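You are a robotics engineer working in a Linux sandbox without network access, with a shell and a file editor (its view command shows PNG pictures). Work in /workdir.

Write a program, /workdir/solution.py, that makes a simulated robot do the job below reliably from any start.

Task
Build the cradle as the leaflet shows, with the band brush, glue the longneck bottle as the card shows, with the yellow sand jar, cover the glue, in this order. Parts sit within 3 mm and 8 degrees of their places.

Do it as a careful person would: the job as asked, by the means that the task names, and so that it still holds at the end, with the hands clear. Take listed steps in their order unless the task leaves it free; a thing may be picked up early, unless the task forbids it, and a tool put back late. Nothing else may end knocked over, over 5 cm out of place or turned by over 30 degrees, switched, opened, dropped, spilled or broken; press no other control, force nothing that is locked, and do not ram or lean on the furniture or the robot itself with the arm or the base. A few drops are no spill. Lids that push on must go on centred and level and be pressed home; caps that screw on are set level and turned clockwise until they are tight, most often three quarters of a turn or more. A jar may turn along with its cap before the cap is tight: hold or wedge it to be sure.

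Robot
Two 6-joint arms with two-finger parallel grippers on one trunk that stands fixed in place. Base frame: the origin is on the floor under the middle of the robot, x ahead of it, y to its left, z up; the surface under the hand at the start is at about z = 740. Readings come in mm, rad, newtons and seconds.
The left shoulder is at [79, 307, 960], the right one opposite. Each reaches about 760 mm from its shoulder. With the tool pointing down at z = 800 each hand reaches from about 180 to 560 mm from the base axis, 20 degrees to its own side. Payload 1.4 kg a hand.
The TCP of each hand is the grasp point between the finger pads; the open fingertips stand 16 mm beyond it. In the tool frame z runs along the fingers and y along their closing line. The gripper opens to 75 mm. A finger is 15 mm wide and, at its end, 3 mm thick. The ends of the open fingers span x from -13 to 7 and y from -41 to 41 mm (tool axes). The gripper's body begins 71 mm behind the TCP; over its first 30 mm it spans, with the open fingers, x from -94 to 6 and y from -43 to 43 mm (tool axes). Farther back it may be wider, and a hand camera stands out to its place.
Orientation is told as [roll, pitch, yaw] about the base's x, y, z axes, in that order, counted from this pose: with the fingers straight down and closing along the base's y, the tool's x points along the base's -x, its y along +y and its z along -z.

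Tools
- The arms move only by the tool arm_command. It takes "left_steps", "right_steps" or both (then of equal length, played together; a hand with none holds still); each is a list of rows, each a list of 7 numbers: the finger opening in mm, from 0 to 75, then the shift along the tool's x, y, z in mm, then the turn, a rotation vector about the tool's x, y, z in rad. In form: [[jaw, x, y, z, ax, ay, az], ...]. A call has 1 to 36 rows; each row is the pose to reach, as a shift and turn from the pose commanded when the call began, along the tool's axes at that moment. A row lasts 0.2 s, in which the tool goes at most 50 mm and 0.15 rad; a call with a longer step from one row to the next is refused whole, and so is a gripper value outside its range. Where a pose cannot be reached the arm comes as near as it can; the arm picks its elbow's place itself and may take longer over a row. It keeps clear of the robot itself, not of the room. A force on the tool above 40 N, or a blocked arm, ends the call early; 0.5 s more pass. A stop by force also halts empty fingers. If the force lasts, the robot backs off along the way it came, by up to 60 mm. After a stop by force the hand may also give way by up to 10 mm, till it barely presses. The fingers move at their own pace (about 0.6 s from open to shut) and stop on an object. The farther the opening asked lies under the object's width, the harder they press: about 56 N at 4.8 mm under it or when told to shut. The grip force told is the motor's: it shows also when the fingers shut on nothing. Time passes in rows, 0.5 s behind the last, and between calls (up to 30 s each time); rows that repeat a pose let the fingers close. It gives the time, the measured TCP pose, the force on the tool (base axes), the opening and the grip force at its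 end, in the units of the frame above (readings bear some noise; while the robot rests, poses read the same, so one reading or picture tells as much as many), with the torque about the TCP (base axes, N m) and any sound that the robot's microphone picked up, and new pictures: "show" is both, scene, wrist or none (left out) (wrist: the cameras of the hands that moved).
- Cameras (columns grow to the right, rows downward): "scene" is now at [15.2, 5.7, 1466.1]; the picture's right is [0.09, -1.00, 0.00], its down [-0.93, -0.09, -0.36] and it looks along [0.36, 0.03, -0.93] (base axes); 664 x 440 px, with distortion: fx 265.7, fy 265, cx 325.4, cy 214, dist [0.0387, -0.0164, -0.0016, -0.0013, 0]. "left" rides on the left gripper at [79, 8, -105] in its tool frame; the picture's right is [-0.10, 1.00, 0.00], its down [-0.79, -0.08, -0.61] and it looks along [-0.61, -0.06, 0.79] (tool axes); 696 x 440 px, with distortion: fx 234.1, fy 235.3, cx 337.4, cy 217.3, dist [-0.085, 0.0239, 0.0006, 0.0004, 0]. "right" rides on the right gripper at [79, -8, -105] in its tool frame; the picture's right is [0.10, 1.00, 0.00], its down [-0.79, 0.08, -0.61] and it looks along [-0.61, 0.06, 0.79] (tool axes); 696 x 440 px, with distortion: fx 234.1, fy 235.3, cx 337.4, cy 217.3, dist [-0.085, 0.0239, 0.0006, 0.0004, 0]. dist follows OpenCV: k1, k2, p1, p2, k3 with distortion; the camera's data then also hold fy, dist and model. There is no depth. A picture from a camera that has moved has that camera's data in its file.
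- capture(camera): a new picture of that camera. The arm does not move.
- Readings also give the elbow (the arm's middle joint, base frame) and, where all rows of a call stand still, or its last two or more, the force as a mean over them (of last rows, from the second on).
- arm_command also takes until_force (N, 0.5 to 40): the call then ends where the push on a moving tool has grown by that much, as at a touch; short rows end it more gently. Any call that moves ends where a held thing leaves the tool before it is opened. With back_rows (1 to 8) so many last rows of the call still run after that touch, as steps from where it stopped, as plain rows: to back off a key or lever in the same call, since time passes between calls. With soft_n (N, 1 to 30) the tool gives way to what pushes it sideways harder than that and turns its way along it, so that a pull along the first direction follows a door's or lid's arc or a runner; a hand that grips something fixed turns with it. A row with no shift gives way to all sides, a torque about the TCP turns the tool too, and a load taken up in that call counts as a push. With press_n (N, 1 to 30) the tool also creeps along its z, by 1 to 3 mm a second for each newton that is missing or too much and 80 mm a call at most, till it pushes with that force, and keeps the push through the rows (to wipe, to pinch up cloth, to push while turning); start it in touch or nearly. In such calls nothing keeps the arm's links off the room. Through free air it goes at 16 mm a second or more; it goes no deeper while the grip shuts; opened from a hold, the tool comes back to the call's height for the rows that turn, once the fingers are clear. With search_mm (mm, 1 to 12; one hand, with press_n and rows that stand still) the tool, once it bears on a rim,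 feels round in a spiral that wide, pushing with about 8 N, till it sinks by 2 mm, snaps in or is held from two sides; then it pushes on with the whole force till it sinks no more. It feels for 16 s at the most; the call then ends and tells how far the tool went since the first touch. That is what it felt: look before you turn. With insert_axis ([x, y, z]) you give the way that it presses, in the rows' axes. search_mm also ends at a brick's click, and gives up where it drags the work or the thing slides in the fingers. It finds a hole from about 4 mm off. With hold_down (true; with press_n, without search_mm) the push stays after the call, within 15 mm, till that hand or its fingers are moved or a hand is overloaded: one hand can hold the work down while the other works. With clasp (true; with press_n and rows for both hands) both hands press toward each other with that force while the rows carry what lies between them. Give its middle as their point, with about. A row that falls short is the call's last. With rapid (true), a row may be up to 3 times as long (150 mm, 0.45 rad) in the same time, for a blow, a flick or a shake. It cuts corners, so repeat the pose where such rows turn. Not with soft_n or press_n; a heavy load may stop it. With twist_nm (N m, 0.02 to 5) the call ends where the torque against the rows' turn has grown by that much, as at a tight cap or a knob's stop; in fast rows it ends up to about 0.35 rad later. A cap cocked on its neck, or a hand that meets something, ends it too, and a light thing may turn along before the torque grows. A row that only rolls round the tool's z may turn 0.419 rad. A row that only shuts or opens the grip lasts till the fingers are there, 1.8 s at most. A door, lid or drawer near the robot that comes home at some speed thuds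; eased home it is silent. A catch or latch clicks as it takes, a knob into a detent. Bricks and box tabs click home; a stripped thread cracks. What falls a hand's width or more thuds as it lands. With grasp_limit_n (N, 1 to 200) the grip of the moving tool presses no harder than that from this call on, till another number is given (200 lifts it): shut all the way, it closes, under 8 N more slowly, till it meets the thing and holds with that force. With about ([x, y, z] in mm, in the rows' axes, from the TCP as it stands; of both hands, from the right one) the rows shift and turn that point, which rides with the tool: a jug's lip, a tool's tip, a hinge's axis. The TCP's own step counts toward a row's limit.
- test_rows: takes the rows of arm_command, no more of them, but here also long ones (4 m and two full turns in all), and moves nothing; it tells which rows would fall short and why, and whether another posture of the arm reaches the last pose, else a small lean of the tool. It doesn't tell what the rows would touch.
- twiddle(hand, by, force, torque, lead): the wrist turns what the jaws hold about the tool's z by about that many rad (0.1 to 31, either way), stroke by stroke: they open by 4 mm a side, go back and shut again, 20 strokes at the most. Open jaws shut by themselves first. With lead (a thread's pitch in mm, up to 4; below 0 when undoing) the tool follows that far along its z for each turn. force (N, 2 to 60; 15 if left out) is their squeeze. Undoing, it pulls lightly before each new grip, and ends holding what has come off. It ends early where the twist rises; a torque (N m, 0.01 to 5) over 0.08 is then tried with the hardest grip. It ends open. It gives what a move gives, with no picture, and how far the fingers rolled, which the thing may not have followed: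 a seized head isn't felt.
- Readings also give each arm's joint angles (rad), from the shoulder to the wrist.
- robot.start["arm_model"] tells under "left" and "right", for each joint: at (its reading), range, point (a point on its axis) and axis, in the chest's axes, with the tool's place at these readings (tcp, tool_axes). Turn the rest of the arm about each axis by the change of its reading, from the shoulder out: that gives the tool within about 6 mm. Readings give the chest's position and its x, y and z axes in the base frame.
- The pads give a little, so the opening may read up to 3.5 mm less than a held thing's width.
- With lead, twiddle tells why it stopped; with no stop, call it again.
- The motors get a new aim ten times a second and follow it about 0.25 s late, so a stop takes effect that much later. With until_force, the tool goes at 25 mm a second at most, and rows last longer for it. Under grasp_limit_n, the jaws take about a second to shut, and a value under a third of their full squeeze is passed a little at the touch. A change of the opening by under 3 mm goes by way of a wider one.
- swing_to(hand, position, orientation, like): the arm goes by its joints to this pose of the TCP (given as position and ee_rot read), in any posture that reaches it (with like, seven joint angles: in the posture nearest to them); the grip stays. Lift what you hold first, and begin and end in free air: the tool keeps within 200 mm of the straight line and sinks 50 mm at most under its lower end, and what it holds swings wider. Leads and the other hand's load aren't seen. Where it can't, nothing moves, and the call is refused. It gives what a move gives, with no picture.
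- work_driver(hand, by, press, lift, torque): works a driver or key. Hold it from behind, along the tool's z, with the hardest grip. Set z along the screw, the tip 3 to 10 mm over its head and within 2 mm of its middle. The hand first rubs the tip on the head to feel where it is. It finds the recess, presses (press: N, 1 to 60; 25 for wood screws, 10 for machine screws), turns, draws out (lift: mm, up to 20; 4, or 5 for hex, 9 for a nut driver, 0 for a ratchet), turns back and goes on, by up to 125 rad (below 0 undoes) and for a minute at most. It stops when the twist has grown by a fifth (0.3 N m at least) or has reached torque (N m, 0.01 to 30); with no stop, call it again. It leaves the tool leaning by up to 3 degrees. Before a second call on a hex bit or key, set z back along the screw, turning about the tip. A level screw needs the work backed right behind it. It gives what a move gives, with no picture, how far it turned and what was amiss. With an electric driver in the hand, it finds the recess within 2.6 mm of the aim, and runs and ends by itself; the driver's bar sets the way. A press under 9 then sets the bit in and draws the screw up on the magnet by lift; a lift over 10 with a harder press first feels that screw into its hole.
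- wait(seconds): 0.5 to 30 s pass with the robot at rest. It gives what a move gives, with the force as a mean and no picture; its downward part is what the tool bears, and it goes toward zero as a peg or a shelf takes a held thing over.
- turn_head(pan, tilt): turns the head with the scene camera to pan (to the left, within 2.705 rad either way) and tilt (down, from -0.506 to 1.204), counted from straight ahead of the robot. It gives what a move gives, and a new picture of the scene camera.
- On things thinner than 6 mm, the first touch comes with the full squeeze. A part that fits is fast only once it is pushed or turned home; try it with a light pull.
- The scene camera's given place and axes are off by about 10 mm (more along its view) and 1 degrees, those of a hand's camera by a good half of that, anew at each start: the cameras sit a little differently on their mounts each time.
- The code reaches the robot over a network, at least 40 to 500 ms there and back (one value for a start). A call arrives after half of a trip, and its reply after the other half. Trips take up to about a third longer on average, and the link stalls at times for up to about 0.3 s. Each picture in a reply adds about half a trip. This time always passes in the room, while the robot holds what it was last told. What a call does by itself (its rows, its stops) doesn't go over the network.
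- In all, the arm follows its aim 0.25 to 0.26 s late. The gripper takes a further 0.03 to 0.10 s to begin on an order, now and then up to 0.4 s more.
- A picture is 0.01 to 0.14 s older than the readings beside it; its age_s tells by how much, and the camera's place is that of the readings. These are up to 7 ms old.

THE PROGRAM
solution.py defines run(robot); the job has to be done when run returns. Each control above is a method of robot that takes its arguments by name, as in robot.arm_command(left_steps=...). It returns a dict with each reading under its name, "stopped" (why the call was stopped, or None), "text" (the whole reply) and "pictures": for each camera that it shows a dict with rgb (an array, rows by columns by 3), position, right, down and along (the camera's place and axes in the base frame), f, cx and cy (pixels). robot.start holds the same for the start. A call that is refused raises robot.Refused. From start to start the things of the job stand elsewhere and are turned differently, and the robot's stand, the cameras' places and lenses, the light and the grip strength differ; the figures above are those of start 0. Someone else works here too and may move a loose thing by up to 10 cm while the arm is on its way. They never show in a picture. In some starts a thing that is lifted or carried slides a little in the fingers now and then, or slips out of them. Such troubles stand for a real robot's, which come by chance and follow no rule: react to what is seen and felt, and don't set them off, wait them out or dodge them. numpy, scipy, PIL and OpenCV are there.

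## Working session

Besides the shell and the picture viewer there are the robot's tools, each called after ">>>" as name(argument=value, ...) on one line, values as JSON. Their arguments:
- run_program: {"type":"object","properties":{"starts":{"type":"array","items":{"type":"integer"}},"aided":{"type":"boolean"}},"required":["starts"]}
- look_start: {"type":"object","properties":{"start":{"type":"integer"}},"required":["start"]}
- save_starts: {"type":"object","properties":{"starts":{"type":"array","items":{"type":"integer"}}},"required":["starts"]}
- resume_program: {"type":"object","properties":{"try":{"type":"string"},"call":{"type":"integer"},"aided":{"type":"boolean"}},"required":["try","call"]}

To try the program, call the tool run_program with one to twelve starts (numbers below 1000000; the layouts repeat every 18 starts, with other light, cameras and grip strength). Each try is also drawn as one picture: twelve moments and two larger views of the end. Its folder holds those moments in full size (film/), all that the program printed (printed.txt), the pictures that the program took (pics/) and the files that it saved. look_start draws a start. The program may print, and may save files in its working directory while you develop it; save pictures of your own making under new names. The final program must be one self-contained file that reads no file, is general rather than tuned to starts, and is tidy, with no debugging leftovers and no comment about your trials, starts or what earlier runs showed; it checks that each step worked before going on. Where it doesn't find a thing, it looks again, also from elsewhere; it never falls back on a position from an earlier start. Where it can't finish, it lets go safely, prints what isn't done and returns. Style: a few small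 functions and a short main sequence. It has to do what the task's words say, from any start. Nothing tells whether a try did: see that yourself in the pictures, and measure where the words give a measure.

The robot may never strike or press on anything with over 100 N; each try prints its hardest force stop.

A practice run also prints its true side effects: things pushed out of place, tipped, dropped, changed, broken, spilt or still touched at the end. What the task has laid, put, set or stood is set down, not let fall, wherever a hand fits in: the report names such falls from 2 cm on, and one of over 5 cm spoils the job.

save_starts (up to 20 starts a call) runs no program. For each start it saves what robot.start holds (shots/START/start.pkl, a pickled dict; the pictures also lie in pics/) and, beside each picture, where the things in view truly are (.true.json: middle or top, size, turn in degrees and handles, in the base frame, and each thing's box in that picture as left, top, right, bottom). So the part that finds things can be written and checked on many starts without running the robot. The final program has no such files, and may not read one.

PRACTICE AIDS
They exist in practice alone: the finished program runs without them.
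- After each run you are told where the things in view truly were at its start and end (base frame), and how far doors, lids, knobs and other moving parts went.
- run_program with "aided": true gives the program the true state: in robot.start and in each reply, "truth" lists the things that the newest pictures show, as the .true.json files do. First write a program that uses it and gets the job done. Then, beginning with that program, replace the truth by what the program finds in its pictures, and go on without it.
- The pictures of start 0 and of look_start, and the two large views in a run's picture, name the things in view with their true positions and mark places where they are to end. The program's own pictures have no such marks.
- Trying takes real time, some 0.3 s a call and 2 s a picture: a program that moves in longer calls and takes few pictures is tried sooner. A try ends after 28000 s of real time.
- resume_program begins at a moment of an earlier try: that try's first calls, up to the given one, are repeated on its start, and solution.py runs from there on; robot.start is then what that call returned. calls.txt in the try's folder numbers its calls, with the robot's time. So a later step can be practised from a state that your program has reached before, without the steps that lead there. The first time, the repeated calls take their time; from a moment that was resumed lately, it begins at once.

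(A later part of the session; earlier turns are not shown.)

```bash
cd /workdir && cat src/e_plan.py src/f_bench.py
```

```text
# ---------------------------------------------------------------- keeping clear

HAND_BALLS = np.array([(x, y, -80, 20) for x in (-76, -44, -12) for y in (-24, 0, 24)]
                      + [(-44, 0, -120, 38), (-44, 0, -166, 42), (82, 0, -112, 22), (40, 0, -125, 16)], float)
FINGER_CUTS = resample(FINGER, FINGER[:, 0], (-55, -40, -26, -12, -5, 1.5, 8, 15.4))
PARKED = {"left": shift(230, 390, 975) @ DOWN, "right": shift(230, -470, 975) @ DOWN}


def balls_at(pose, balls):
    return np.c_[apply(pose, balls[:, :3]), balls[:, 3]]


def hand_balls(opening):
    rings = np.concatenate([finger_rings(FINGER_CUTS, opening, side) for side in (1, -1)])
    points = np.r_[rings[:, 1:].reshape(-1, 3), rings[:, 2:].mean(1)]
    return np.r_[HAND_BALLS, np.pad(points, ((0, 0), (0, 1)))]


def link_balls(poses):
    elbow, wrist = poses[2:4, :3, 3]
    return np.c_[wrist + np.linspace(0, 1, 5)[:, None] * (elbow - wrist), np.full(5, 48)]


class Space:
    """What an arm has to keep clear of: the things on the table, the fixtures and the other arm."""

    def __init__(self, arm, ignore=(), opening=None, elbow_room=10):
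        self.arm, other = arm, arm.other
        things = [frame for frame in arm.tool.room.frames
                  if isinstance(frame, Thing) and frame.local is not None and frame not in (arm.held, *ignore)]
        boxes = np.concatenate([thing.solid.boxes for thing in things])
        views = np.array([shift(*-box[0]) @ inv(thing.pose) for thing in things for box in thing.solid.boxes])
        self.turns, self.shifts = views[:, :3, :3].transpose(0, 2, 1), views[:, None, :3, 3]
        self.halves, self.round = boxes[:, 1:2], boxes[:, 2:]
        poses = other.foot.pose @ chain(other.angles)
        self.others = np.r_[link_balls(poses), balls_at(poses[-1], np.r_[HAND_BALLS, [(-25, 0, -25, 35)]])] + (0, 0, 0, elbow_room)
        self.balls = hand_balls(arm.opening if opening is None else opening)
        if arm.held and arm.held not in ignore:
            self.balls = np.r_[self.balls, np.pad(apply(arm.held.local, arm.held.solid.points), ((0, 0), (0, 1)))]

    def distances(self, points):
        offsets = abs(points @ self.turns + self.shifts)
        offsets = np.where(self.round, norm(offsets * self.round, axis=2, keepdims=True), offsets) - self.halves
        outside = np.sqrt((np.maximum(offsets, 0) ** 2 * (1 - self.round / 2)).sum(2))
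        return (outside + np.minimum(offsets.max(2), 0)).min(0)

    def clearance(self, angles):
        poses = self.arm.foot.pose @ chain(angles)
        balls = np.r_[link_balls(poses), balls_at(poses[-1], self.balls)]
        apart = norm(balls[:, None, :3] - self.others[:, :3], axis=2) - self.others[:, 3]
        return (np.minimum(self.distances(balls[:, :3]), apart.min(1)) - balls[:, 3]).min()

    def strain(self, *poses):
        """How awkward these poses of the tool are; infinite if one is out of reach or blocked."""
        way = [self.arm.solve(pose) for pose in poses]
        if any(angles is None for angles in way):
            return np.inf
        clearance, leeway = min(map(self.clearance, way)), min(map(self.arm.leeway, way))
        return np.inf if clearance < 0 else 12 / (min(clearance, 20) + 1) + 0.3 / min(leeway, 0.7)

    def route(self, goal, allowed):
        """A clear way to these joint angles, raised as far as is needed."""
        start = self.arm.angles
        ends = self.clearance(start), self.clearance(goal)
        for attempt in range(150):
            shares = np.array([0, 1]) + RANDOM.uniform(0, 0.35, 2) * (1, -1)
            rises = np.outer(RANDOM.uniform(0.3, 1, 2), (0, -1, 0, 1, 0, 0)) * min(0.03 * attempt, 0.45)
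            vias = start + np.outer(shares, goal - start) + rises + RANDOM.normal(size=(2, 6)) * min(0.004 * attempt, 0.3)
            corners = np.array([start, *vias, goal])
            marks = np.r_[0, (abs(np.diff(corners, axis=0)) * (450, 450, 350, 240, 170, 120)).max(1).cumsum()]
            along = np.linspace(0, marks[-1], int(marks[-1] / 15) + 2)
            needs = np.minimum(22, np.minimum(ends[0] + 0.2 * along, ends[1] + 0.2 * along[::-1])) - 3
            way = resample(corners, marks, along)
            if all(self.arm.leeway(angles) > 0 and allowed(self.arm.foot.pose @ chain(angles)[-1])
                   and self.clearance(angles) > need for angles, need in zip(way[1:], needs[1:])):
                return way[1:]
        raise Trouble(f"no clear way for the {self.arm.name} arm")


def travel(arm, pose, pace=0.8, allowed=lambda pose: True):
    goal = arm.solve(pose, 0.01)
    if goal is None:
        raise Trouble(f"a place is out of the {arm.name} arm's reach")
    if abs(goal - arm.angles).max() > 0.01:
        arm.follow(Space(arm).route(goal, allowed), pace)


def park(arm):
    if norm(arm.tool.place - PARKED[arm.name][:3, 3]) > 25:
        travel(arm, PARKED[arm.name])


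def easiest(options, strain, what):
    """The option (a cost and more) for which cost and strain together are least."""
    best, least = None, np.inf
    for cost, *option in sorted(options, key=lambda option: option[0]):
        if cost + 1 < least and (total := cost + strain(*option)) < least:
            best, least = option, total
    if best is None:
        raise Trouble(f"found no way to {what}")
    print('  easiest', what, round(least, 2))  # DEBUG
    return best


def face(arm, thing, side=UP, distance=210):
    """Brings the hand's camera to where it sees the thing, as nearly as may be along the line `side`."""
    corners = apply(thing.pose, thing.solid.points)
    middle, triangles = (corners.min(0) + corners.max(0)) / 2, thing.room.triangles(but=(thing, arm.tool))
    space, options = Space(arm, opening=75, elbow_room=45), []
    for yaw, rise, far in itertools.product(range(0, 360, 20), (25, 40, 60, 80), (0, 50, 100, 160)):
        sight = shift(*middle) @ rz(yaw) @ ry(rise - 90) @ shift(z=distance + far)
        options.append((6 * (1 - abs(sight[:3, 2] @ side)) + far / 80, sight @ ry(14) @ DOWN @ shift(-79, 0, 105), sight[:3, 3]))
    pose, _ = easiest(options, lambda pose, eye: space.strain(pose, up(-15, pose)) + 5 * hidden(corners - eye, triangles - eye).mean(),
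                      f"see the {thing.name}")
    if not arm.held:
        arm.jaw = 75
    travel(arm, pose)


# ---------------------------------------------------------------- things and their grips

class Thing(Frame):
    """A thing on the table.  `grips` are (cost, pose of the tool in its axes), at a place of that width."""

    def __init__(self, room, name, solid, grips=(), width=0, weight=0.2, middle=(0, 0, 0), squeeze=50):
        super().__init__(room, name, solid)
        self.grips, self.width, self.weight, self.middle, self.squeeze = grips, width, weight, middle, squeeze
        self.opening = min(75, width + 16)


def grips(point, yaws, pitches=range(-40, 41, 10), rolls=(0,), back=0):
    """Grips from above: pitched about the closing line, rolled about a round thing's axis, drawn back along the fingers."""
    return [((pitch / 35) ** 2 + (roll / 35) ** 2, shift(*point) @ rz(yaw) @ rx(roll) @ ry(pitch) @ shift(z=back and back + abs(roll) / 4) @ DOWN)
            for yaw in yaws for pitch in pitches for roll in rolls]


def slant(pose):
    """The cost of a pose of the tool whose closing line is not level."""
    return 6 * pose[2, 1] ** 2 + 9 * (pose[2, 2] > 0)


def up(height, pose):
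    return shift(z=height) @ pose

class Bench:
    """The robot and all things of the job."""

    def __init__(self, robot):
        self.robot, self.room = robot, Room()
        self.left, self.right = Arm(robot, self.room, "left", 1), Arm(robot, self.room, "right", -1)
        self.left.other, self.right.other = self.right, self.left
        self.head = Frame(self.room, "head")
        thing, across, along, rolls = lambda *a, **k: Thing(self.room, *a, **k), (90, -90), (0, 180), range(-32, 33, 8)
        self.fixtures = thing("fixtures", (block(-200, 155, -430, 430, 0, 897) + block(0, 2000, -2000, 2000, 0, TABLE)).unmarked())
        self.fixtures.assume(None, np.eye(4), np.zeros(6))
        self.parts_tray, self.bottle_tray = thing("parts tray", tray(149.5)), thing("bottle tray", tray(80))
        self.bed = thing("bed", BED, grips((-3.5, 0, 8), across, (-20, -10, 0, 10, 20)), 30, 4, (-4, 0, -8))
        self.bed.opening = 38
        self.cheeks = [thing("cheek", CHEEK, grips((0, 0, 31), across), 9) for _ in range(2)]
        self.rollers = [thing("roller", ROLLER, grips((0, 0, 0), along, (-30, -15, 0, 15, 30), rolls, 3), 22, 0.4) for _ in range(2)]
        self.pan = thing("pan", PAN, [grip for side in (1, -1) for grip in grips((30.4 * side, 0, 22), across) + grips((0, 51.4 * side, 22), along)], 1.5, 0.4)
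        self.guard = thing("guard", GUARD, grips((0, 0, 72), across), 5)
        self.fork = thing("fork", FORK, grips((0, 0, 42), across), 9)
        self.stop = thing("end stop", STOP, grips((0, 0, 70), across), 10)
        self.bottle = thing("bottle", BOTTLE, grips((85, 0, 0), along, (-30, -15, 0, 15, 30), rolls), 60, 2, (95, 0, 0))
        self.crank = thing("crank", CRANK, grips((23.5, 0, 0), [0], (-15, -30), rolls, 6) + grips((32, 0, 0), [180], (10, 0, -15), rolls, 6), 23.6)
        self.brush = thing("brush", BRUSH)
        self.glue_jar = thing("glue jar", GLUE_JAR)
        self.sand_jar = thing("sand jar", SAND_JAR)


def near_things(arm, thing):
    """The thing and those that rest on the same support within sight."""
    support = thing.parent or thing
    return [thing] + [other for other in thing.room.frames if other is not thing and support in (other, other.parent)
                      and norm(other.place - arm.tool.place) < 260]


def calibrate(arm):
    """Finds the hand camera's place from the fingers."""
    arm.look().fit(arm.tool)


def choose_grip(arm, thing, seats, lift):
    space, there = Space(arm, [thing] * (thing.solid is BED), thing.opening), Space(arm, [thing], thing.width + 10)
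    pose = thing.pose
    return easiest([(cost + slant(seat @ grip), grip, seat) for cost, grip in thing.grips for seat in seats if slant(seat @ grip) < 3],
                   lambda grip, seat: space.strain(pose @ grip, pose @ grip @ shift(z=-45), up(lift, pose @ grip))
                   + there.strain(up(7, seat @ grip), up(lift, seat @ grip)), f"grip the {thing.name}")[0]


def pick(arm, thing, seats, lift=35):
    grip = choose_grip(arm, thing, seats, lift)
    arm.jaw = 75
    travel(arm, up(35, thing.pose @ grip @ shift(z=-60)))
    if not arm.look().fit(*near_things(arm, thing), need=0.35):
        raise Trouble(f"the {thing.name} is not where it was")
    grip = choose_grip(arm, thing, seats, lift)
    arm.jaw = thing.opening
    travel(arm, thing.pose @ grip @ shift(z=-45))
    if not arm.look().fit(thing, need=0.35):
        raise Trouble(f"the {thing.name} is not where it was")
    arm.slide(thing.pose @ grip @ shift(z=-35), thing.pose @ grip, pace=0.15)
    arm.look().fit(thing, need=0.35)
    arm.trim(thing.pose @ grip, within=0.9)
    arm.grip(0, grasp_limit_n=thing.squeeze)
    if abs(arm.opening - thing.width + 1) > 4:
        raise Trouble(f"missed the {thing.name}")
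    thing.attach(arm.tool)
    thing.doubt(spread(1, 1, 1, 1.5), arm.tool)
    arm.held = thing
    arm.slide(up(lift, arm.tool.pose))


SLIDE = np.array([2.5, 0.3, 5, 1 * DEG, 3 * DEG, 1 * DEG])


def measure(arm, support):
    """Finds where the held thing is against its support, from both hands' cameras."""
    thing, pictures = arm.held, [arm.look(), arm.other.look()]
    for picture in pictures:
        picture.fit(support, need=0.35)
    thing.doubt(SLIDE, arm.tool)
    if not sum(picture.fit(thing, need=0.35) for picture in pictures[::-1]):
        raise Trouble(f"the {thing.name} is not in the hand")


def bring(arm, support, seats, hover):
    """Carries the held thing near the handiest of its seats, with the other hand watching; returns that seat."""
    thing, grip = arm.held, inv(arm.held.local)
    space = Space(arm, [thing], thing.width + 10)
    seat, = easiest([(slant(support.pose @ seat @ grip), seat) for seat in seats],
                    lambda seat: space.strain(support.pose @ hover @ seat @ grip, up(7, support.pose @ seat @ grip)),
                    f"bring the {thing.name}")
    travel(arm, support.pose @ hover @ seat @ grip)
    face(arm.other, thing, arm.tool.pose[:3, 1])
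    measure(arm, support)
    return seat


def sink(arm, bed, seat, half):
    """Sets the held part's foot, of this half size, into its slot: one corner first, then along to the slot's end, then down."""
    thing = arm.held
    camera, grip = apply(inv(thing.pose), [arm.camera.place, arm.tool.place])
    way = np.sign(np.where(abs(grip) > 25, -grip, camera) * half)
    corner, axes = way * half, (bed.pose @ seat)[:3, :3]
    slopes = way * 5 / (2 * np.array(half) - 5) / DEG
    tilt = shift(*corner) @ rx(-slopes[1]) @ ry(slopes[0]) @ shift(*-corner)

    def goal(height, inset=0, tilt=tilt):
        return bed.pose @ seat @ shift(*(height * UP - inset * way)) @ tilt @ inv(thing.local)

    def press(pose, force, point, height):
        for shake in (None, 4 * axes[:, 0]):
            arm.press(pose, apply(thing.local, (0, 0, 0)), axes @ force, shake)
            print('   press', height, apply(inv(bed.pose @ seat) @ thing.pose, point) - point, rel(bed.pose @ seat, thing.pose), arm.reply[arm.name + '_wrist_force'])  # DEBUG
            if apply(inv(bed.pose @ seat) @ thing.pose, point)[2] < height:
                break

    arm.slide(goal(17, 5))
    measure(arm, bed)
    arm.trim(goal(14, 5), apply(thing.local, corner))
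    print('   trim', rel(goal(14, 5) @ thing.local, thing.pose))  # DEBUG
    press(goal(4, 5), -1.5 * UP, corner, 7)
    press(goal(3, -1), 1.5 * (way - UP), -corner, 8.5)
    press(goal(0, 0, np.eye(4)), 0.5 * way - 2.5 * UP, np.zeros(3), 2)


def release(arm, support, back=45):
    thing = arm.held
    arm.follow([arm.angles])
    arm.held = None
    thing.attach(support)
    thing.doubt(spread(1.5, 3, 2, 1.5))
    arm.jaw = min(75, thing.width + 12)
    arm.send(arm.steps([arm.angles] * 4))
    arm.slide(arm.tool.pose @ shift(z=-back), pace=0.3)


def bed_way(arm, goal, turns):
    """Poses of the bed from where it is to the goal (x, y, heading), as low over the table as the other things allow."""
    bed, space = arm.held, Space(arm, ignore=[])
    start, rim = np.r_[bed.place[:2], heading(bed.pose[:, 0])], BED.points[BED.points[:, 2] < -1]
    goal = np.r_[goal[:2], start[2] + turns]
    for attempt in range(900):
        lift = (4, 20, 36)[attempt // 300]
        corners = np.linspace(start, goal, 5)
        corners[1:-1] += (RANDOM.normal(size=3) + 0.5 * RANDOM.normal(size=(3, 3))) * (40, 20, 15) * min(1, attempt % 300 / 40)
        poses = [shift(x, y, TABLE + 16 + lift) @ rz(yaw) for x, y, yaw in resample(corners, range(5), np.linspace(0, 4, 41))]
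        if all(space.distances(apply(pose, rim)).min() > min(lift - 1, 8) for pose in poses[2:]) and all(arm.solve(pose @ inv(bed.local)) is not None for pose in poses):
            print('   bed way', attempt)  # DEBUG
            return poses
    raise Trouble("no room to turn the bed")
```

```bash
cd /workdir && cat dev/build.sh dev/debug.py dev/e3.py dev/fake.py dev/view.py dev/fits.py
```

```text
#!/bin/bash
# build.sh            -> final program ; build.sh debug [experiment.py] -> with the harness
cd /workdir
if [ -z "$1" ]; then for f in src/*.py; do cat $f; echo; done | grep -v '# DEBUG' > solution.py
else (for f in src/*.py; do cat $f; echo; done; cat dev/debug.py $2) > solution.py; fi
python3 -c "exec(open('solution.py').read())" && wc -l solution.py

# ======================================================= DEBUG
import pickle, os, time, sys, traceback
np.set_printoptions(suppress=True, linewidth=200, precision=2)
LOG=[]; NFIT=[0]; TRUTH={}
NAMES={'bed':'cradle bed','cheek':'roller cheek','roller':'rubber roller','end stop':'end stop','fork':'neck fork','pan':'catch pan','guard':'sand guard','bottle':'longneck bottle','crank':'crank cork','brush':'band brush','sand jar':'yellow sand jar','glue jar':'glue jar','parts tray':'cradle parts tray','bottle tray':'bottle and brush tray'}
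CENTRE={'bed':(0,0,-8),'cheek':(0,0,21),'roller':(0,0,0),'end stop':(0,0,43),'fork':(0,0,34.5),'pan':(0,0,11),'guard':(0,0,48),'bottle':(114,0,0),'crank':(37,12,0),'brush':(0,0,0),'sand jar':(0,0,39),'glue jar':(0,0,47),'parts tray':(0,0,21),'bottle tray':(0,0,21)}
class Spy:
    def __init__(s,robot): s._r=robot; s.start=robot.start; s.Refused=robot.Refused; s.n=0; s.t=robot.start.get('time_s',0); s.keep(robot.start,'start',{}); globals()['SPY']=s
    def keep(s,r,name,k):
        s.t=r.get('time_s',s.t)
        if r.get('truth'): TRUTH['now']=r['truth']
        LOG.append(dict({a:b for a,b in r.items() if a!='pictures'},call=name,args=k,n=s.n))
        extra={a:b for a,b in r.items() if not a.startswith(('left_','right_','chest','head','left joints','right joints')) and a not in('time_s','text','pictures','truth') and b}
        if extra and name!='start': print(f'   [{s.n} t={s.t:.0f}]',name,extra)
    def __getattr__(s,name):
        f=getattr(s._r,name)
        def g(**k):
            s.n+=1; r=f(**k); s.keep(r,name,k); return r
        return g
def truth_error(thing):
    if thing.name not in NAMES: return ''
    c=apply(thing.pose,CENTRE[thing.name]); T=[np.array(t['centre'])-c for t in TRUTH.get('now',[]) if t['name']==NAMES[thing.name]]
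    return min(T,key=norm).round(1) if T else ''
def draw(pic,name,label=''):
    s=2; im=cv2.resize(np.ascontiguousarray(pic.rgb[:,:,::-1]),None,fx=s,fy=s,interpolation=cv2.INTER_CUBIC)
    if getattr(pic,'last',None):
        for p,g,c in zip(*pic.last[:3]): cv2.circle(im,tuple(np.int32(((p+.5)*s-.5)*8)),7,(0,255,0) if c>.3 and abs(g)<1 else (255,0,255),-1,cv2.LINE_AA,3)
    if pic.camera.name=='camera': im=np.ascontiguousarray(im[::-1,::-1])
    cv2.imwrite(name,im,[cv2.IMWRITE_JPEG_QUALITY,88])
_fit=Picture.fit
def fit(self,*things,**k):
    t=time.process_time(); self.last=None; rel=inv(self.camera.pose)@things[0].pose
    r=_fit(self,*things,**k); NFIT[0]+=1
    d=to_step(inv(rel)@inv(self.camera.pose)@things[0].pose); d[3:]/=DEG
    print(f'  fit{NFIT[0]} [{SPY.n} t={SPY.t:.0f}]','+'.join(t.name for t in things[:2]),len(things),f'{self.last[3]:.2f}' if self.last else None,'' if r else 'FAIL','moved',d.round(1),'truth',truth_error(things[0]))
    draw(self,f'fit{NFIT[0]:03d}.jpg'); return r
Picture.fit=fit
_send=Arm.send
def send(self,aims,**k):
    m0=self.motors.copy(); r=_send(self,aims,**k)
    LOG[-1].update(hand=self.name,aims=np.array(aims),before=m0,motors=self.motors.copy(),wanted=getattr(self,'wanted',None),sense=getattr(self,'sense',None),held=self.held and self.held.name,tool=self.tool.pose,caller=[f.name for f in traceback.extract_stack()[-6:-1]])
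    return r
Arm.send=send
def rel(a,b):
    d=to_step(inv(a)@b); d[3:]/=DEG; return d.round(2)
def from_truth(b):
    T={t['name']:t for t in TRUTH['now']}
    def P(n,z): t=T[NAMES[n]]; return shift(t['centre'][0]+2,t['centre'][1]-2,z)@rz(t['yaw'])
    sp=spread(4,.05,.02,1.5)
    b.bed.assume(None,P('bed',756),sp); b.parts_tray.assume(None,P('parts tray',740),sp); b.bottle_tray.assume(None,P('bottle tray',740),sp)
    b.glue_jar.assume(None,P('glue jar',740),sp); b.sand_jar.assume(None,P('sand jar',740),sp); b.pan.assume(None,P('pan',T['catch pan']['centre'][2]-11),sp)
    b.crank.assume(None,P('crank',T['crank cork']['centre'][2])@rz(-90)@shift(-37,-12,0),spread(4,2,5,5))
    for th,L in zip([*b.cheeks,b.stop,b.fork,b.guard,*b.rollers],[shift(-95,75,6),shift(-40,75,6),shift(15,75,6),shift(75,75,6),shift(-62,-2,6)@rz(90),shift(-62,-105,22),shift(-62,-50,22)]): th.assume(b.parts_tray,L,spread(.5,.2,.5,.5))
    b.bottle.assume(b.bottle_tray,shift(-116,28,39),spread(.7,.3,.3,.3)); b.brush.assume(b.bottle_tray,shift(-42.4,-45,25.3),spread(.7,.3,.7,.3))
def checkpoint(b,name):
    F=b.room.frames
    st=dict(cov=b.room.covariance,frames=[(f.name,f.local,F.index(f.parent) if f.parent else None) for f in F],arms=[dict(aim=a.aim,jaw=a.jaw,friction=a.friction,readings=a.joints.readings,held=F.index(a.held) if a.held else None) for a in (b.left,b.right)],extra={k:v for k,v in b.__dict__.items() if isinstance(v,(np.ndarray,float,int,tuple))})
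    pickle.dump(st,open(f'ck_{name}.pkl','wb')); print('CHECKPOINT',name,'call',SPY.n,'t',SPY.t)
def restore(b,path):
    st=pickle.load(open(path,'rb')); F=b.room.frames; n=len(st['cov']); b.room.covariance[:n,:n]=st['cov']; b.__dict__.update(st['extra'])
    for f,(n,l,p) in zip(F,st['frames']): assert f.name==n; f.local=l; f.parent=None if p is None else F[p]
    for a,s in zip((b.left,b.right),st['arms']): a.aim,a.jaw,a.friction,a.joints.readings=s['aim'],s['jaw'],s['friction'],s['readings']; a.held=None if s['held'] is None else F[s['held']]
_run=globals().get('run')
def run(robot):
    so=sys.stdout
    if not globals().get('FAKE'): sys.stdout=open('out.txt','w',buffering=1)
    try: (globals().get('experiment') or _run)(Spy(robot))
    except Exception: traceback.print_exc(file=sys.stdout)
    finally: pickle.dump(LOG,open('log.pkl','wb')); print('END calls',SPY.n,'t',SPY.t,'cpu',round(time.process_time())); sys.stdout=so
def experiment(robot):
    b=Bench(robot); L=b.left; R=b.right; bed=b.bed
    for a in (b.left,b.right): park(a); calibrate(a)
    robot.turn_head(pan=0,tilt=1.1); from_truth(b)
    if abs(heading(bed.pose[:,0])-80)>20:
        pick(R,bed,[shift(415,35,756)@rz(60)],4); print('bed in hand',R.opening)
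        for turns in (150,-210):
            try: way=bed_way(R,(415,35),turns); break
            except Trouble: pass
        R.slide(*[p@inv(bed.local) for p in way],pace=.5); R.press(up(-(way[-1][2,3]-756),way[-1])@inv(bed.local),(0,0,0),-4*UP)
        release(R,None); bed.assume(None,shift(*bed.place[:2],756)@rz(heading(bed.pose[:,0])),spread(4,.05,.02,2)); R.look().fit(bed)
    for th,loc,half in [(b.cheeks[0],shift(-117.6,0,-10),(0,34.5,0)),(b.cheeks[1],shift(-24.6,0,-10),(0,34.5,0)),(b.rollers[1],shift(-71.1,-24,19.7),None),(b.rollers[0],shift(-71.1,24,19.7),None),(b.pan,shift(42.1,0,-10),(31,52,0)),(b.stop,shift(-136.6,0,-10),(0,15.5,0)),(b.fork,shift(89.1,0,-10),(0,23.7,0)),(b.guard,shift(42.1,62.1,-10)@rz(90),(0,37,0)),(b.bottle,shift(-128,0,53),None)]:
        print('=====',th.name); A=R if th is b.bottle else L
        seats=[loc,loc@rz(180)]
        if half is None: seats=[s@rx(r) for s in seats[:1 if A is R else 2] for r in range(-32,33,8)]
        park(A.other)
        if A is R: checkpoint(b,'parts')
        pick(A,th,[bed.pose@l for l in seats],50 if A is R else 35); print('in hand',rel(np.eye(4),th.local),A.opening)
        seat=bring(A,bed,seats,shift(z=60 if A is R else 40))
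        if half: sink(A,bed,seat,half)
        else:
            goal=lambda h: up(h,bed.pose@seat@inv(th.local))
            A.slide(goal(18)); measure(A,bed); A.trim(goal(16),th.local[:3,3]); print('trim',rel(bed.pose@seat,th.pose))
            A.press(goal(0),(0,0,0),-1.5*UP); print('down',rel(bed.pose@seat,th.pose))
        release(A,bed); A.other.look().fit(th,bed); A.look().fit(th,bed); print('released',rel(bed.pose@loc,th.pose))
    checkpoint(b,'bottle')
    th=b.crank; A=R; park(L)
    seats=[shift(213.3)@rx(r) for r in range(-180,180,10)]
    pick(A,th,[b.bottle.pose@l for l in seats]); print('in hand',rel(np.eye(4),th.local),A.opening)
    seat=bring(A,b.bottle,seats,shift(x=30))
    goal=lambda d: b.bottle.pose@shift(d)@seat@inv(th.local); ax=b.bottle.pose[:3,0]
    A.slide(goal(19)); measure(A,bed); A.trim(goal(17),th.local[:3,3],ax); print('trim',rel(b.bottle.pose@seat,th.pose))
    checkpoint(b,'crank')
    for f in (0,1,2,3,4,6,8,11,14):
        r=A.press(goal(0),th.local[:3,3],-f*(ax+.15*UP)); A.look().fit(bed); print('push',f,rel(b.bottle.pose@seat,th.pose),A.reply['right_wrist_force'],[(t['name'][:8],t['centre']) for t in TRUTH['now'] if t['name'] in('cradle bed','longneck bottle','crank cork')])
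        if 'click' in r['text'] or rel(b.bottle.pose@seat,th.pose)[0]<-12: break
    release(A,b.bottle); A.other.look().fit(th,bed); A.look().fit(th,bed); print('released',rel(b.bottle.pose@seat,th.pose))
    checkpoint(b,'built')
"""kinematic stand-in: python3 dev/fake.py layouts..."""
import sys,json,pickle,os
src=open('/workdir/solution.py').read(); os.makedirs('/workdir/tmp/fake',exist_ok=True); os.chdir('/workdir/tmp/fake')
exec(src)
class Fake:
    Refused=RuntimeError
    def __init__(s,n):
        s.start=pickle.load(open(f'/workdir/shots/{n}/start.pkl','rb')); s.pics=s.start['pictures']; s.t=0
        T=json.load(open(f'/workdir/tmp/true{n}.json'))
        if n==15: T.append(dict(name='bottle and brush tray',centre=[569,-419,761],yaw=-91))
        s.truth=s.start['truth']=T; s.cmd={}; s.m={}; s.w={}
        for h,side in(('left',1),('right',-1)):
            q=s.start[h+'_joint angles']; s.cmd[h]=np.array([-side*q[0],q[1],q[3]-np.pi/2,q[4]-np.pi/2,side*(q[5]-np.pi/2),side*q[6]]); s.m[h]=s.cmd[h].copy(); s.w[h]=75
    def reply(s):
        r=dict(stopped=None,text='',pictures=s.pics,time_s=s.t,truth=s.truth)
        for h,side in(('left',1),('right',-1)):
            a=s.m[h]; r[h+'_joint angles']=[-side*a[0],a[1],0,a[2]+np.pi/2,a[3]+np.pi/2,side*a[4]+np.pi/2,side*a[5]]; r[h+'_gripper_width']=s.w[h]; r[h+'_wrist_force']=[0,0,0]
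        return r
    def arm_command(s,**k):
        for h in('left','right'):
            rows=k.get(h+'_steps')
            if not rows: continue
            arm=getattr(BENCH,h); assert len(rows)<=36; O=P=chain(s.cmd[h])[-1]
            for row in rows:
                Q=O@from_step(row[1:]); d=to_step(inv(P)@Q); assert norm(d[:3])<=50 and norm(d[3:])<=.15,d; P=Q
                s.cmd[h]=unchain(Q); c=s.cmd[h]-arm.give(s.cmd[h],None); s.m[h]=np.clip(s.m[h],c-FRICTION[0],c+FRICTION[1])
            assert 0<=row[0]<=75
            near=[t for t in BENCH.room.frames if getattr(t,'grips',None) and t.local is not None and min(norm((t.pose@g[1])[:3,3]-arm.tool.place) for g in t.grips)<5]
            s.w[h]=max(row[0],arm.held.width if arm.held else near[0].width if near else 0); n=len(rows)
        s.t+=.2*n+.75
        return s.reply()
    def swing_to(s,hand,position,orientation):
        P=shift(*position); P[:3,:3]=Rotation.from_euler('xyz',orientation).as_matrix(); s.cmd[hand]=unchain(shift(-60,-300 if hand=='left' else 300,-900)@P@DOWN); s.t+=1; return s.reply()
    def turn_head(s,**k): return s.reply()
    capture=wait=turn_head
_bi=Bench.__init__
def bi(self,robot): globals()['BENCH']=self; _bi(self,robot)
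Bench.__init__=bi
def pinit(self,camera,data):
    self.camera,self.room,self.rgb=camera,camera.room,data['rgb']; self.focus=np.array([data['f']]*2); self.centre=np.array([data['cx'],data['cy']]); self.lens=np.array(data['dist']); self.size=np.array(self.rgb.shape[1::-1])
Picture.__init__=pinit; Picture.fit=lambda *a,**k:1.0
FAKE=True
if os.path.exists('/workdir/dev/fake_more.py'): exec(open('/workdir/dev/fake_more.py').read())
for n in sys.argv[1:]:
    print('######## layout',n); LOG.clear(); run(Fake(int(n)))
import pickle, numpy as np, cv2, sys, glob
import os
if os.path.exists("/workdir/tmp/v.png"): os.remove("/workdir/tmp/v.png")
def rundir(run):
    a=str(run).split(":"); return sorted(glob.glob(f"/workdir/runs/{int(a[0]):03d}_*"+("t"+a[1] if len(a)>1 else "")))[0]
def load(run):
    return pickle.load(open(rundir(run)+'/log.pkl','rb'))
def pics(run):
    return [(c,p,r) for r in load(run) for c,p in r.get('pictures',{}).items()]
def sheet(ims,cols,path='/workdir/tmp/v.png'):
    h=max(i.shape[0] for i in ims); w=max(i.shape[1] for i in ims)
    rows=-(-len(ims)//cols); out=np.zeros((rows*h,cols*w,3),np.uint8)
    for k,i in enumerate(ims): out[k//cols*h:k//cols*h+i.shape[0],k%cols*w:k%cols*w+i.shape[1]]=i
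    cv2.imwrite(path,out)
def prep(rgb,s=1,flip=True,crop=None,label=None):
    im=rgb[:,:,::-1]
    if flip: im=im[::-1,::-1]
    if crop: im=im[crop[1]:crop[3],crop[0]:crop[2]]
    im=cv2.resize(np.ascontiguousarray(im),None,fx=s,fy=s,interpolation=cv2.INTER_CUBIC if s>1 else cv2.INTER_AREA)
    if label is not None: cv2.putText(im,str(label),(5,20),0,.7,(0,255,255),2)
    return im
if __name__=='__main__':
    P=pics(sys.argv[1]); idx=eval(sys.argv[2]); s=float(sys.argv[3]); cols=int(sys.argv[4]); crop=eval(sys.argv[5]) if len(sys.argv)>5 else None
    print(len(P))
    sheet([prep(P[i][1]['rgb'],s,P[i][0]!='scene',crop,i) for i in idx],cols)
COL=[(255,0,0),(0,150,0),(0,0,255),(0,160,200),(200,0,200),(160,160,0),(0,0,0)]
def plot(series,title='',w=420,h=280,line=True):
    im=np.full((h,w,3),255,np.uint8)
    X=np.concatenate([np.asarray(s[0],float) for s in series]); Y=np.concatenate([np.asarray(s[1],float) for s in series])
    x0,x1,y0,y1=np.nanmin(X),np.nanmax(X)+1e-9,np.nanmin(Y),np.nanmax(Y)+1e-9
    f=lambda x,y:(int(45+(x-x0)/(x1-x0)*(w-55)),int(h-20-(y-y0)/(y1-y0)*(h-40)))
    for t in np.linspace(0,1,5):
        x=x0+t*(x1-x0); y=y0+t*(y1-y0)
        cv2.line(im,f(x,y0),f(x,y1),(225,)*3); cv2.line(im,f(x0,y),f(x1,y),(225,)*3)
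        cv2.putText(im,f'{x:.4g}',(f(x,y0)[0]-20,h-5),0,.35,(0,0,0)); cv2.putText(im,f'{y:.4g}',(0,f(x0,y)[1]+3),0,.35,(0,0,0))
    for k,(xs,ys) in enumerate(series):
        P=[f(x,y) for x,y in zip(xs,ys) if np.isfinite(y)]
        for p in P: cv2.circle(im,p,2,COL[k%7],-1)
        if line: cv2.polylines(im,[np.array(P)],False,COL[k%7],1,cv2.LINE_AA)
    cv2.putText(im,title,(50,14),0,.45,(0,0,0))
    return im
def Kof(p): return np.array([[p['f'],0,p['cx']],[0,p['fy'],p['cy']],[0,0,1]])
def camT(p):
    T=np.eye(4); u,_,v=np.linalg.svd(np.c_[p['right'],p['down'],p['along']]); T[:3,:3]=u@v; T[:3,3]=p['position']; return T
def proj(p,X):
    x,y=X[...,0]/X[...,2],X[...,1]/X[...,2]; k1,k2,p1,p2,_=p['dist']; r=x*x+y*y; g=1+k1*r+k2*r*r
    return np.stack([p['f']*(x*g+2*p1*x*y+p2*(r+2*x*x))+p['cx'],p['fy']*(y*g+p1*(r+2*y*y)+2*p2*x*y)+p['cy']],-1)
def rect(p,T,xr,yr,s=6,grid=10,gamma=1):
    "T: plane frame in camera; returns ortho picture"
    xs=np.arange(xr[0],xr[1],1/s); ys=np.arange(yr[1],yr[0],-1/s); X,Y=np.meshgrid(xs,ys)
    uv=proj(p,X[...,None]*T[:3,0]+Y[...,None]*T[:3,1]+T[:3,3]).astype(np.float32)
    im=cv2.remap(np.ascontiguousarray(p['rgb'][:,:,::-1]),uv[...,0],uv[...,1],cv2.INTER_CUBIC)
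    im=((im/255.)**gamma*255).astype(np.uint8)
    if not grid: return im
    ov=im.copy()
    for x in range(int(np.ceil(xr[0]/grid))*grid,int(xr[1]),grid):
        u=int(round((x-xr[0])*s)); cv2.line(ov,(u,0),(u,len(ys)),(255,255,0)); cv2.putText(ov,str(x),(u+1,10),0,.35,(0,255,255)); cv2.putText(im,str(x),(u+1,10),0,.35,(0,255,255))
    for y in range(int(np.ceil(yr[0]/grid))*grid,int(yr[1]),grid):
        v=int(round((yr[1]-y)*s)); cv2.line(ov,(0,v),(len(xs),v),(255,255,0)); cv2.putText(ov,str(y),(0,v-2),0,.35,(0,255,255)); cv2.putText(im,str(y),(0,v-2),0,.35,(0,255,255))
    return cv2.addWeighted(im,.7,ov,.3,0)
"fits.py run:start 'indices' scale cols [crop in unscaled px]"
import sys; sys.path.insert(0,'/workdir/dev')
from view import *
d=rundir(sys.argv[1]); s=float(sys.argv[3])/2; c=[2*v for v in eval(sys.argv[5])] if len(sys.argv)>5 else None
sheet([prep(cv2.imread(f'{d}/fit{i:03d}.jpg')[:,:,::-1],s,False,c,i) for i in eval(sys.argv[2])],int(sys.argv[4]))
```

>>> run_program(starts=[1,5,23], aided=true)

```text
start 1: the program ran to its end; ended at 165 s after 92 calls; force stops 0; side effects: none; picture: runs/011_start1/film.png
truly, at the start (base frame, mm): cradle bed middle [445.0, 55.0, 748.0], turned -90.0 degrees; roller cheek middle [500.0, 474.0, 767.0], turned -85.0 degrees; roller cheek middle [505.0, 420.0, 767.0], turned -85.0 degrees; rubber roller middle [324.0, 427.0, 762.0], turned -46.0 degrees; rubber roller middle [378.0, 431.0, 762.0], turned -46.0 degrees; end stop middle [509.0, 365.0, 789.0], turned -85.0 degrees; neck fork middle [514.0, 305.0, 780.0], turned -85.0 degrees; catch pan middle [367.0, 300.0, 757.0], turned -85.0 degrees; sand guard middle [426.0, 435.0, 794.0], turned -85.0 degrees; longneck bottle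 middle [543.0, -253.0, 779.0], turned 106.0 degrees; crank cork middle [460.0, -443.0, 751.0], turned 114.0 degrees; band brush middle [470.0, -212.0, 765.0], turned 90.0 degrees; yellow sand jar middle [345.0, -189.0, 779.0], turned -53.0 degrees; glue jar middle [308.0, -347.0, 787.0], turned 104.0 degrees; cradle parts tray middle [433.0, 374.0, 761.0], turned -85.0 degrees; bottle and brush tray middle [515.0, -255.0, 761.0], turned -90.0 degrees
truly, at the end (base frame, mm): cradle bed middle [413.0, 38.0, 748.0], turned 60.0 degrees; roller cheek middle [354.0, -64.0, 767.0], turned -120.0 degrees; roller cheek middle [400.0, 17.0, 767.0], turned -120.0 degrees; rubber roller middle [323.0, 427.0, 762.0], turned -175.0 degrees; rubber roller middle [351.0, 406.0, 757.0], turned -8.0 degrees; end stop middle [509.0, 365.0, 789.0], turned -85.0 degrees; neck fork middle [514.0, 305.0, 780.0], turned -85.0 degrees; catch pan middle [367.0, 300.0, 757.0], turned -85.0 degrees; sand guard middle [426.0, 435.0, 794.0], turned -85.0 degrees; longneck bottle middle [543.0, -253.0, 779.0], turned 106.0 degrees; crank cork middle [460.0, -443.0, 751.0], turned 114.0 degrees; band brush middle [470.0, -212.0, 765.0], turned 90.0 degrees; yellow sand jar middle [345.0, -189.0, 779.0], turned -53.0 degrees; cradle parts tray middle [433.0, 374.0, 761.0], turned -85.0 degrees; glue jar middle [308.0, -347.0, 787.0], turned 104.0 degrees; bottle cradle leaflet middle [747.0, 136.0, 873.0], turned -99.0 degrees

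start 5: the program ran to its end; ended at 491 s after 250 calls; force stops 0; side effects: none; picture: runs/011_start5/film.png
truly, at the start (base frame, mm): cradle bed middle [387.0, 42.0, 748.0], turned 87.0 degrees; roller cheek middle [489.0, 447.0, 767.0], turned -87.0 degrees; roller cheek middle [492.0, 392.0, 767.0], turned -87.0 degrees; rubber roller middle [311.0, 406.0, 762.0], turned -48.0 degrees; rubber roller middle [366.0, 408.0, 762.0], turned -48.0 degrees; end stop middle [494.0, 337.0, 789.0], turned -87.0 degrees; neck fork middle [497.0, 277.0, 780.0], turned -87.0 degrees; catch pan middle [350.0, 278.0, 757.0], turned -87.0 degrees; sand guard middle [414.0, 411.0, 794.0], turned -87.0 degrees; longneck bottle middle [543.0, -253.0, 779.0], turned 106.0 degrees; crank cork middle [355.0, -425.0, 751.0], turned 106.0 degrees; band brush middle [470.0, -213.0, 765.0], turned 90.0 degrees; yellow sand jar middle [387.0, -176.0, 779.0], turned 75.0 degrees; glue jar middle [315.0, -280.0, 787.0], turned 110.0 degrees; cradle parts tray middle [418.0, 349.0, 761.0], turned -87.0 degrees; bottle and brush tray middle [515.0, -255.0, 761.0], turned -90.0 degrees
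truly, at the end (base frame, mm): cradle bed middle [387.0, 42.0, 748.0], turned 87.0 degrees; roller cheek middle [380.0, -76.0, 767.0], turned -93.0 degrees; roller cheek middle [385.0, 18.0, 767.0], turned -93.0 degrees; rubber roller middle [358.0, -29.0, 776.0], turned -3.0 degrees; end stop middle [379.0, -94.0, 789.0], turned -94.0 degrees; neck fork middle [392.0, 131.0, 780.0], turned -93.0 degrees; catch pan middle [389.0, 84.0, 757.0], turned -93.0 degrees; sand guard middle [327.0, 87.0, 794.0], turned 87.0 degrees; longneck bottle middle [386.0, 28.0, 809.0], turned -3.0 degrees; crank cork middle [355.0, -425.0, 751.0], turned 106.0 degrees; band brush middle [470.0, -213.0, 765.0], turned 90.0 degrees; yellow sand jar middle [387.0, -176.0, 779.0], turned 75.0 degrees; glue jar middle [315.0, -280.0, 787.0], turned 110.0 degrees; bottle and brush tray middle [515.0, -255.0, 761.0], turned -90.0 degrees; cradle parts tray middle [418.0, 349.0, 761.0], turned -87.0 degrees; next band card middle [768.0, -325.0, 847.0], turned -107.0 degrees

start 23: the program ran to its end; ended at 614 s after 295 calls; force stops 0; side effects: none; picture: runs/011_start23/film.png
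truly, at the start (base frame, mm): cradle bed middle [387.0, 42.0, 748.0], turned 87.0 degrees; roller cheek middle [489.0, 447.0, 767.0], turned -87.0 degrees; roller cheek middle [491.0, 392.0, 767.0], turned -87.0 degrees; rubber roller middle [311.0, 406.0, 762.0], turned -48.0 degrees; rubber roller middle [365.0, 409.0, 762.0], turned -48.0 degrees; end stop middle [494.0, 337.0, 789.0], turned -87.0 degrees; neck fork middle [497.0, 277.0, 780.0], turned -87.0 degrees; catch pan middle [349.0, 278.0, 757.0], turned -87.0 degrees; sand guard middle [413.0, 411.0, 794.0], turned -87.0 degrees; longneck bottle middle [543.0, -253.0, 779.0], turned 106.0 degrees; crank cork middle [355.0, -425.0, 751.0], turned 106.0 degrees; band brush middle [470.0, -212.0, 765.0], turned 90.0 degrees; yellow sand jar middle [387.0, -175.0, 779.0], turned 75.0 degrees; glue jar middle [315.0, -280.0, 787.0], turned 110.0 degrees; cradle parts tray middle [418.0, 349.0, 761.0], turned -87.0 degrees; bottle and brush tray middle [515.0, -255.0, 761.0], turned -90.0 degrees
truly, at the end (base frame, mm): cradle bed middle [387.0, 42.0, 748.0], turned 87.0 degrees; roller cheek middle [381.0, -75.0, 767.0], turned -93.0 degrees; roller cheek middle [386.0, 18.0, 767.0], turned -93.0 degrees; rubber roller middle [359.0, -28.0, 776.0], turned -3.0 degrees; end stop middle [379.0, -102.0, 792.0], turned -93.0 degrees; neck fork middle [392.0, 131.0, 780.0], turned -93.0 degrees; catch pan middle [389.0, 84.0, 757.0], turned -93.0 degrees; sand guard middle [329.0, 87.0, 794.0], turned 87.0 degrees; longneck bottle middle [386.0, 18.0, 809.0], turned -3.0 degrees; crank cork middle [384.0, 156.0, 801.0], turned 177.0 degrees; yellow sand jar middle [387.0, -175.0, 779.0], turned 75.0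 degrees; cradle parts tray middle [418.0, 349.0, 761.0], turned -87.0 degrees; bottle cradle leaflet middle [757.0, 84.0, 873.0], turned -75.0 degrees; glue jar middle [315.0, -280.0, 787.0], turned 110.0 degrees; bottle and brush tray middle [515.0, -255.0, 761.0], turned -90.0 degrees
```

```bash
cd /workdir; ls runs
```

```text
002_start1
003_start1
004_start1
005_start1
006_start1
006_start19
006_start37
007_start2
007_start22
007_start27
007_start3
007_start35
007_start43
008_start23
008_start41
008_start5
008_start59
009_start23
009_start5
010_start23
010_start41
010_start5
011_start1
011_start23
011_start5
```

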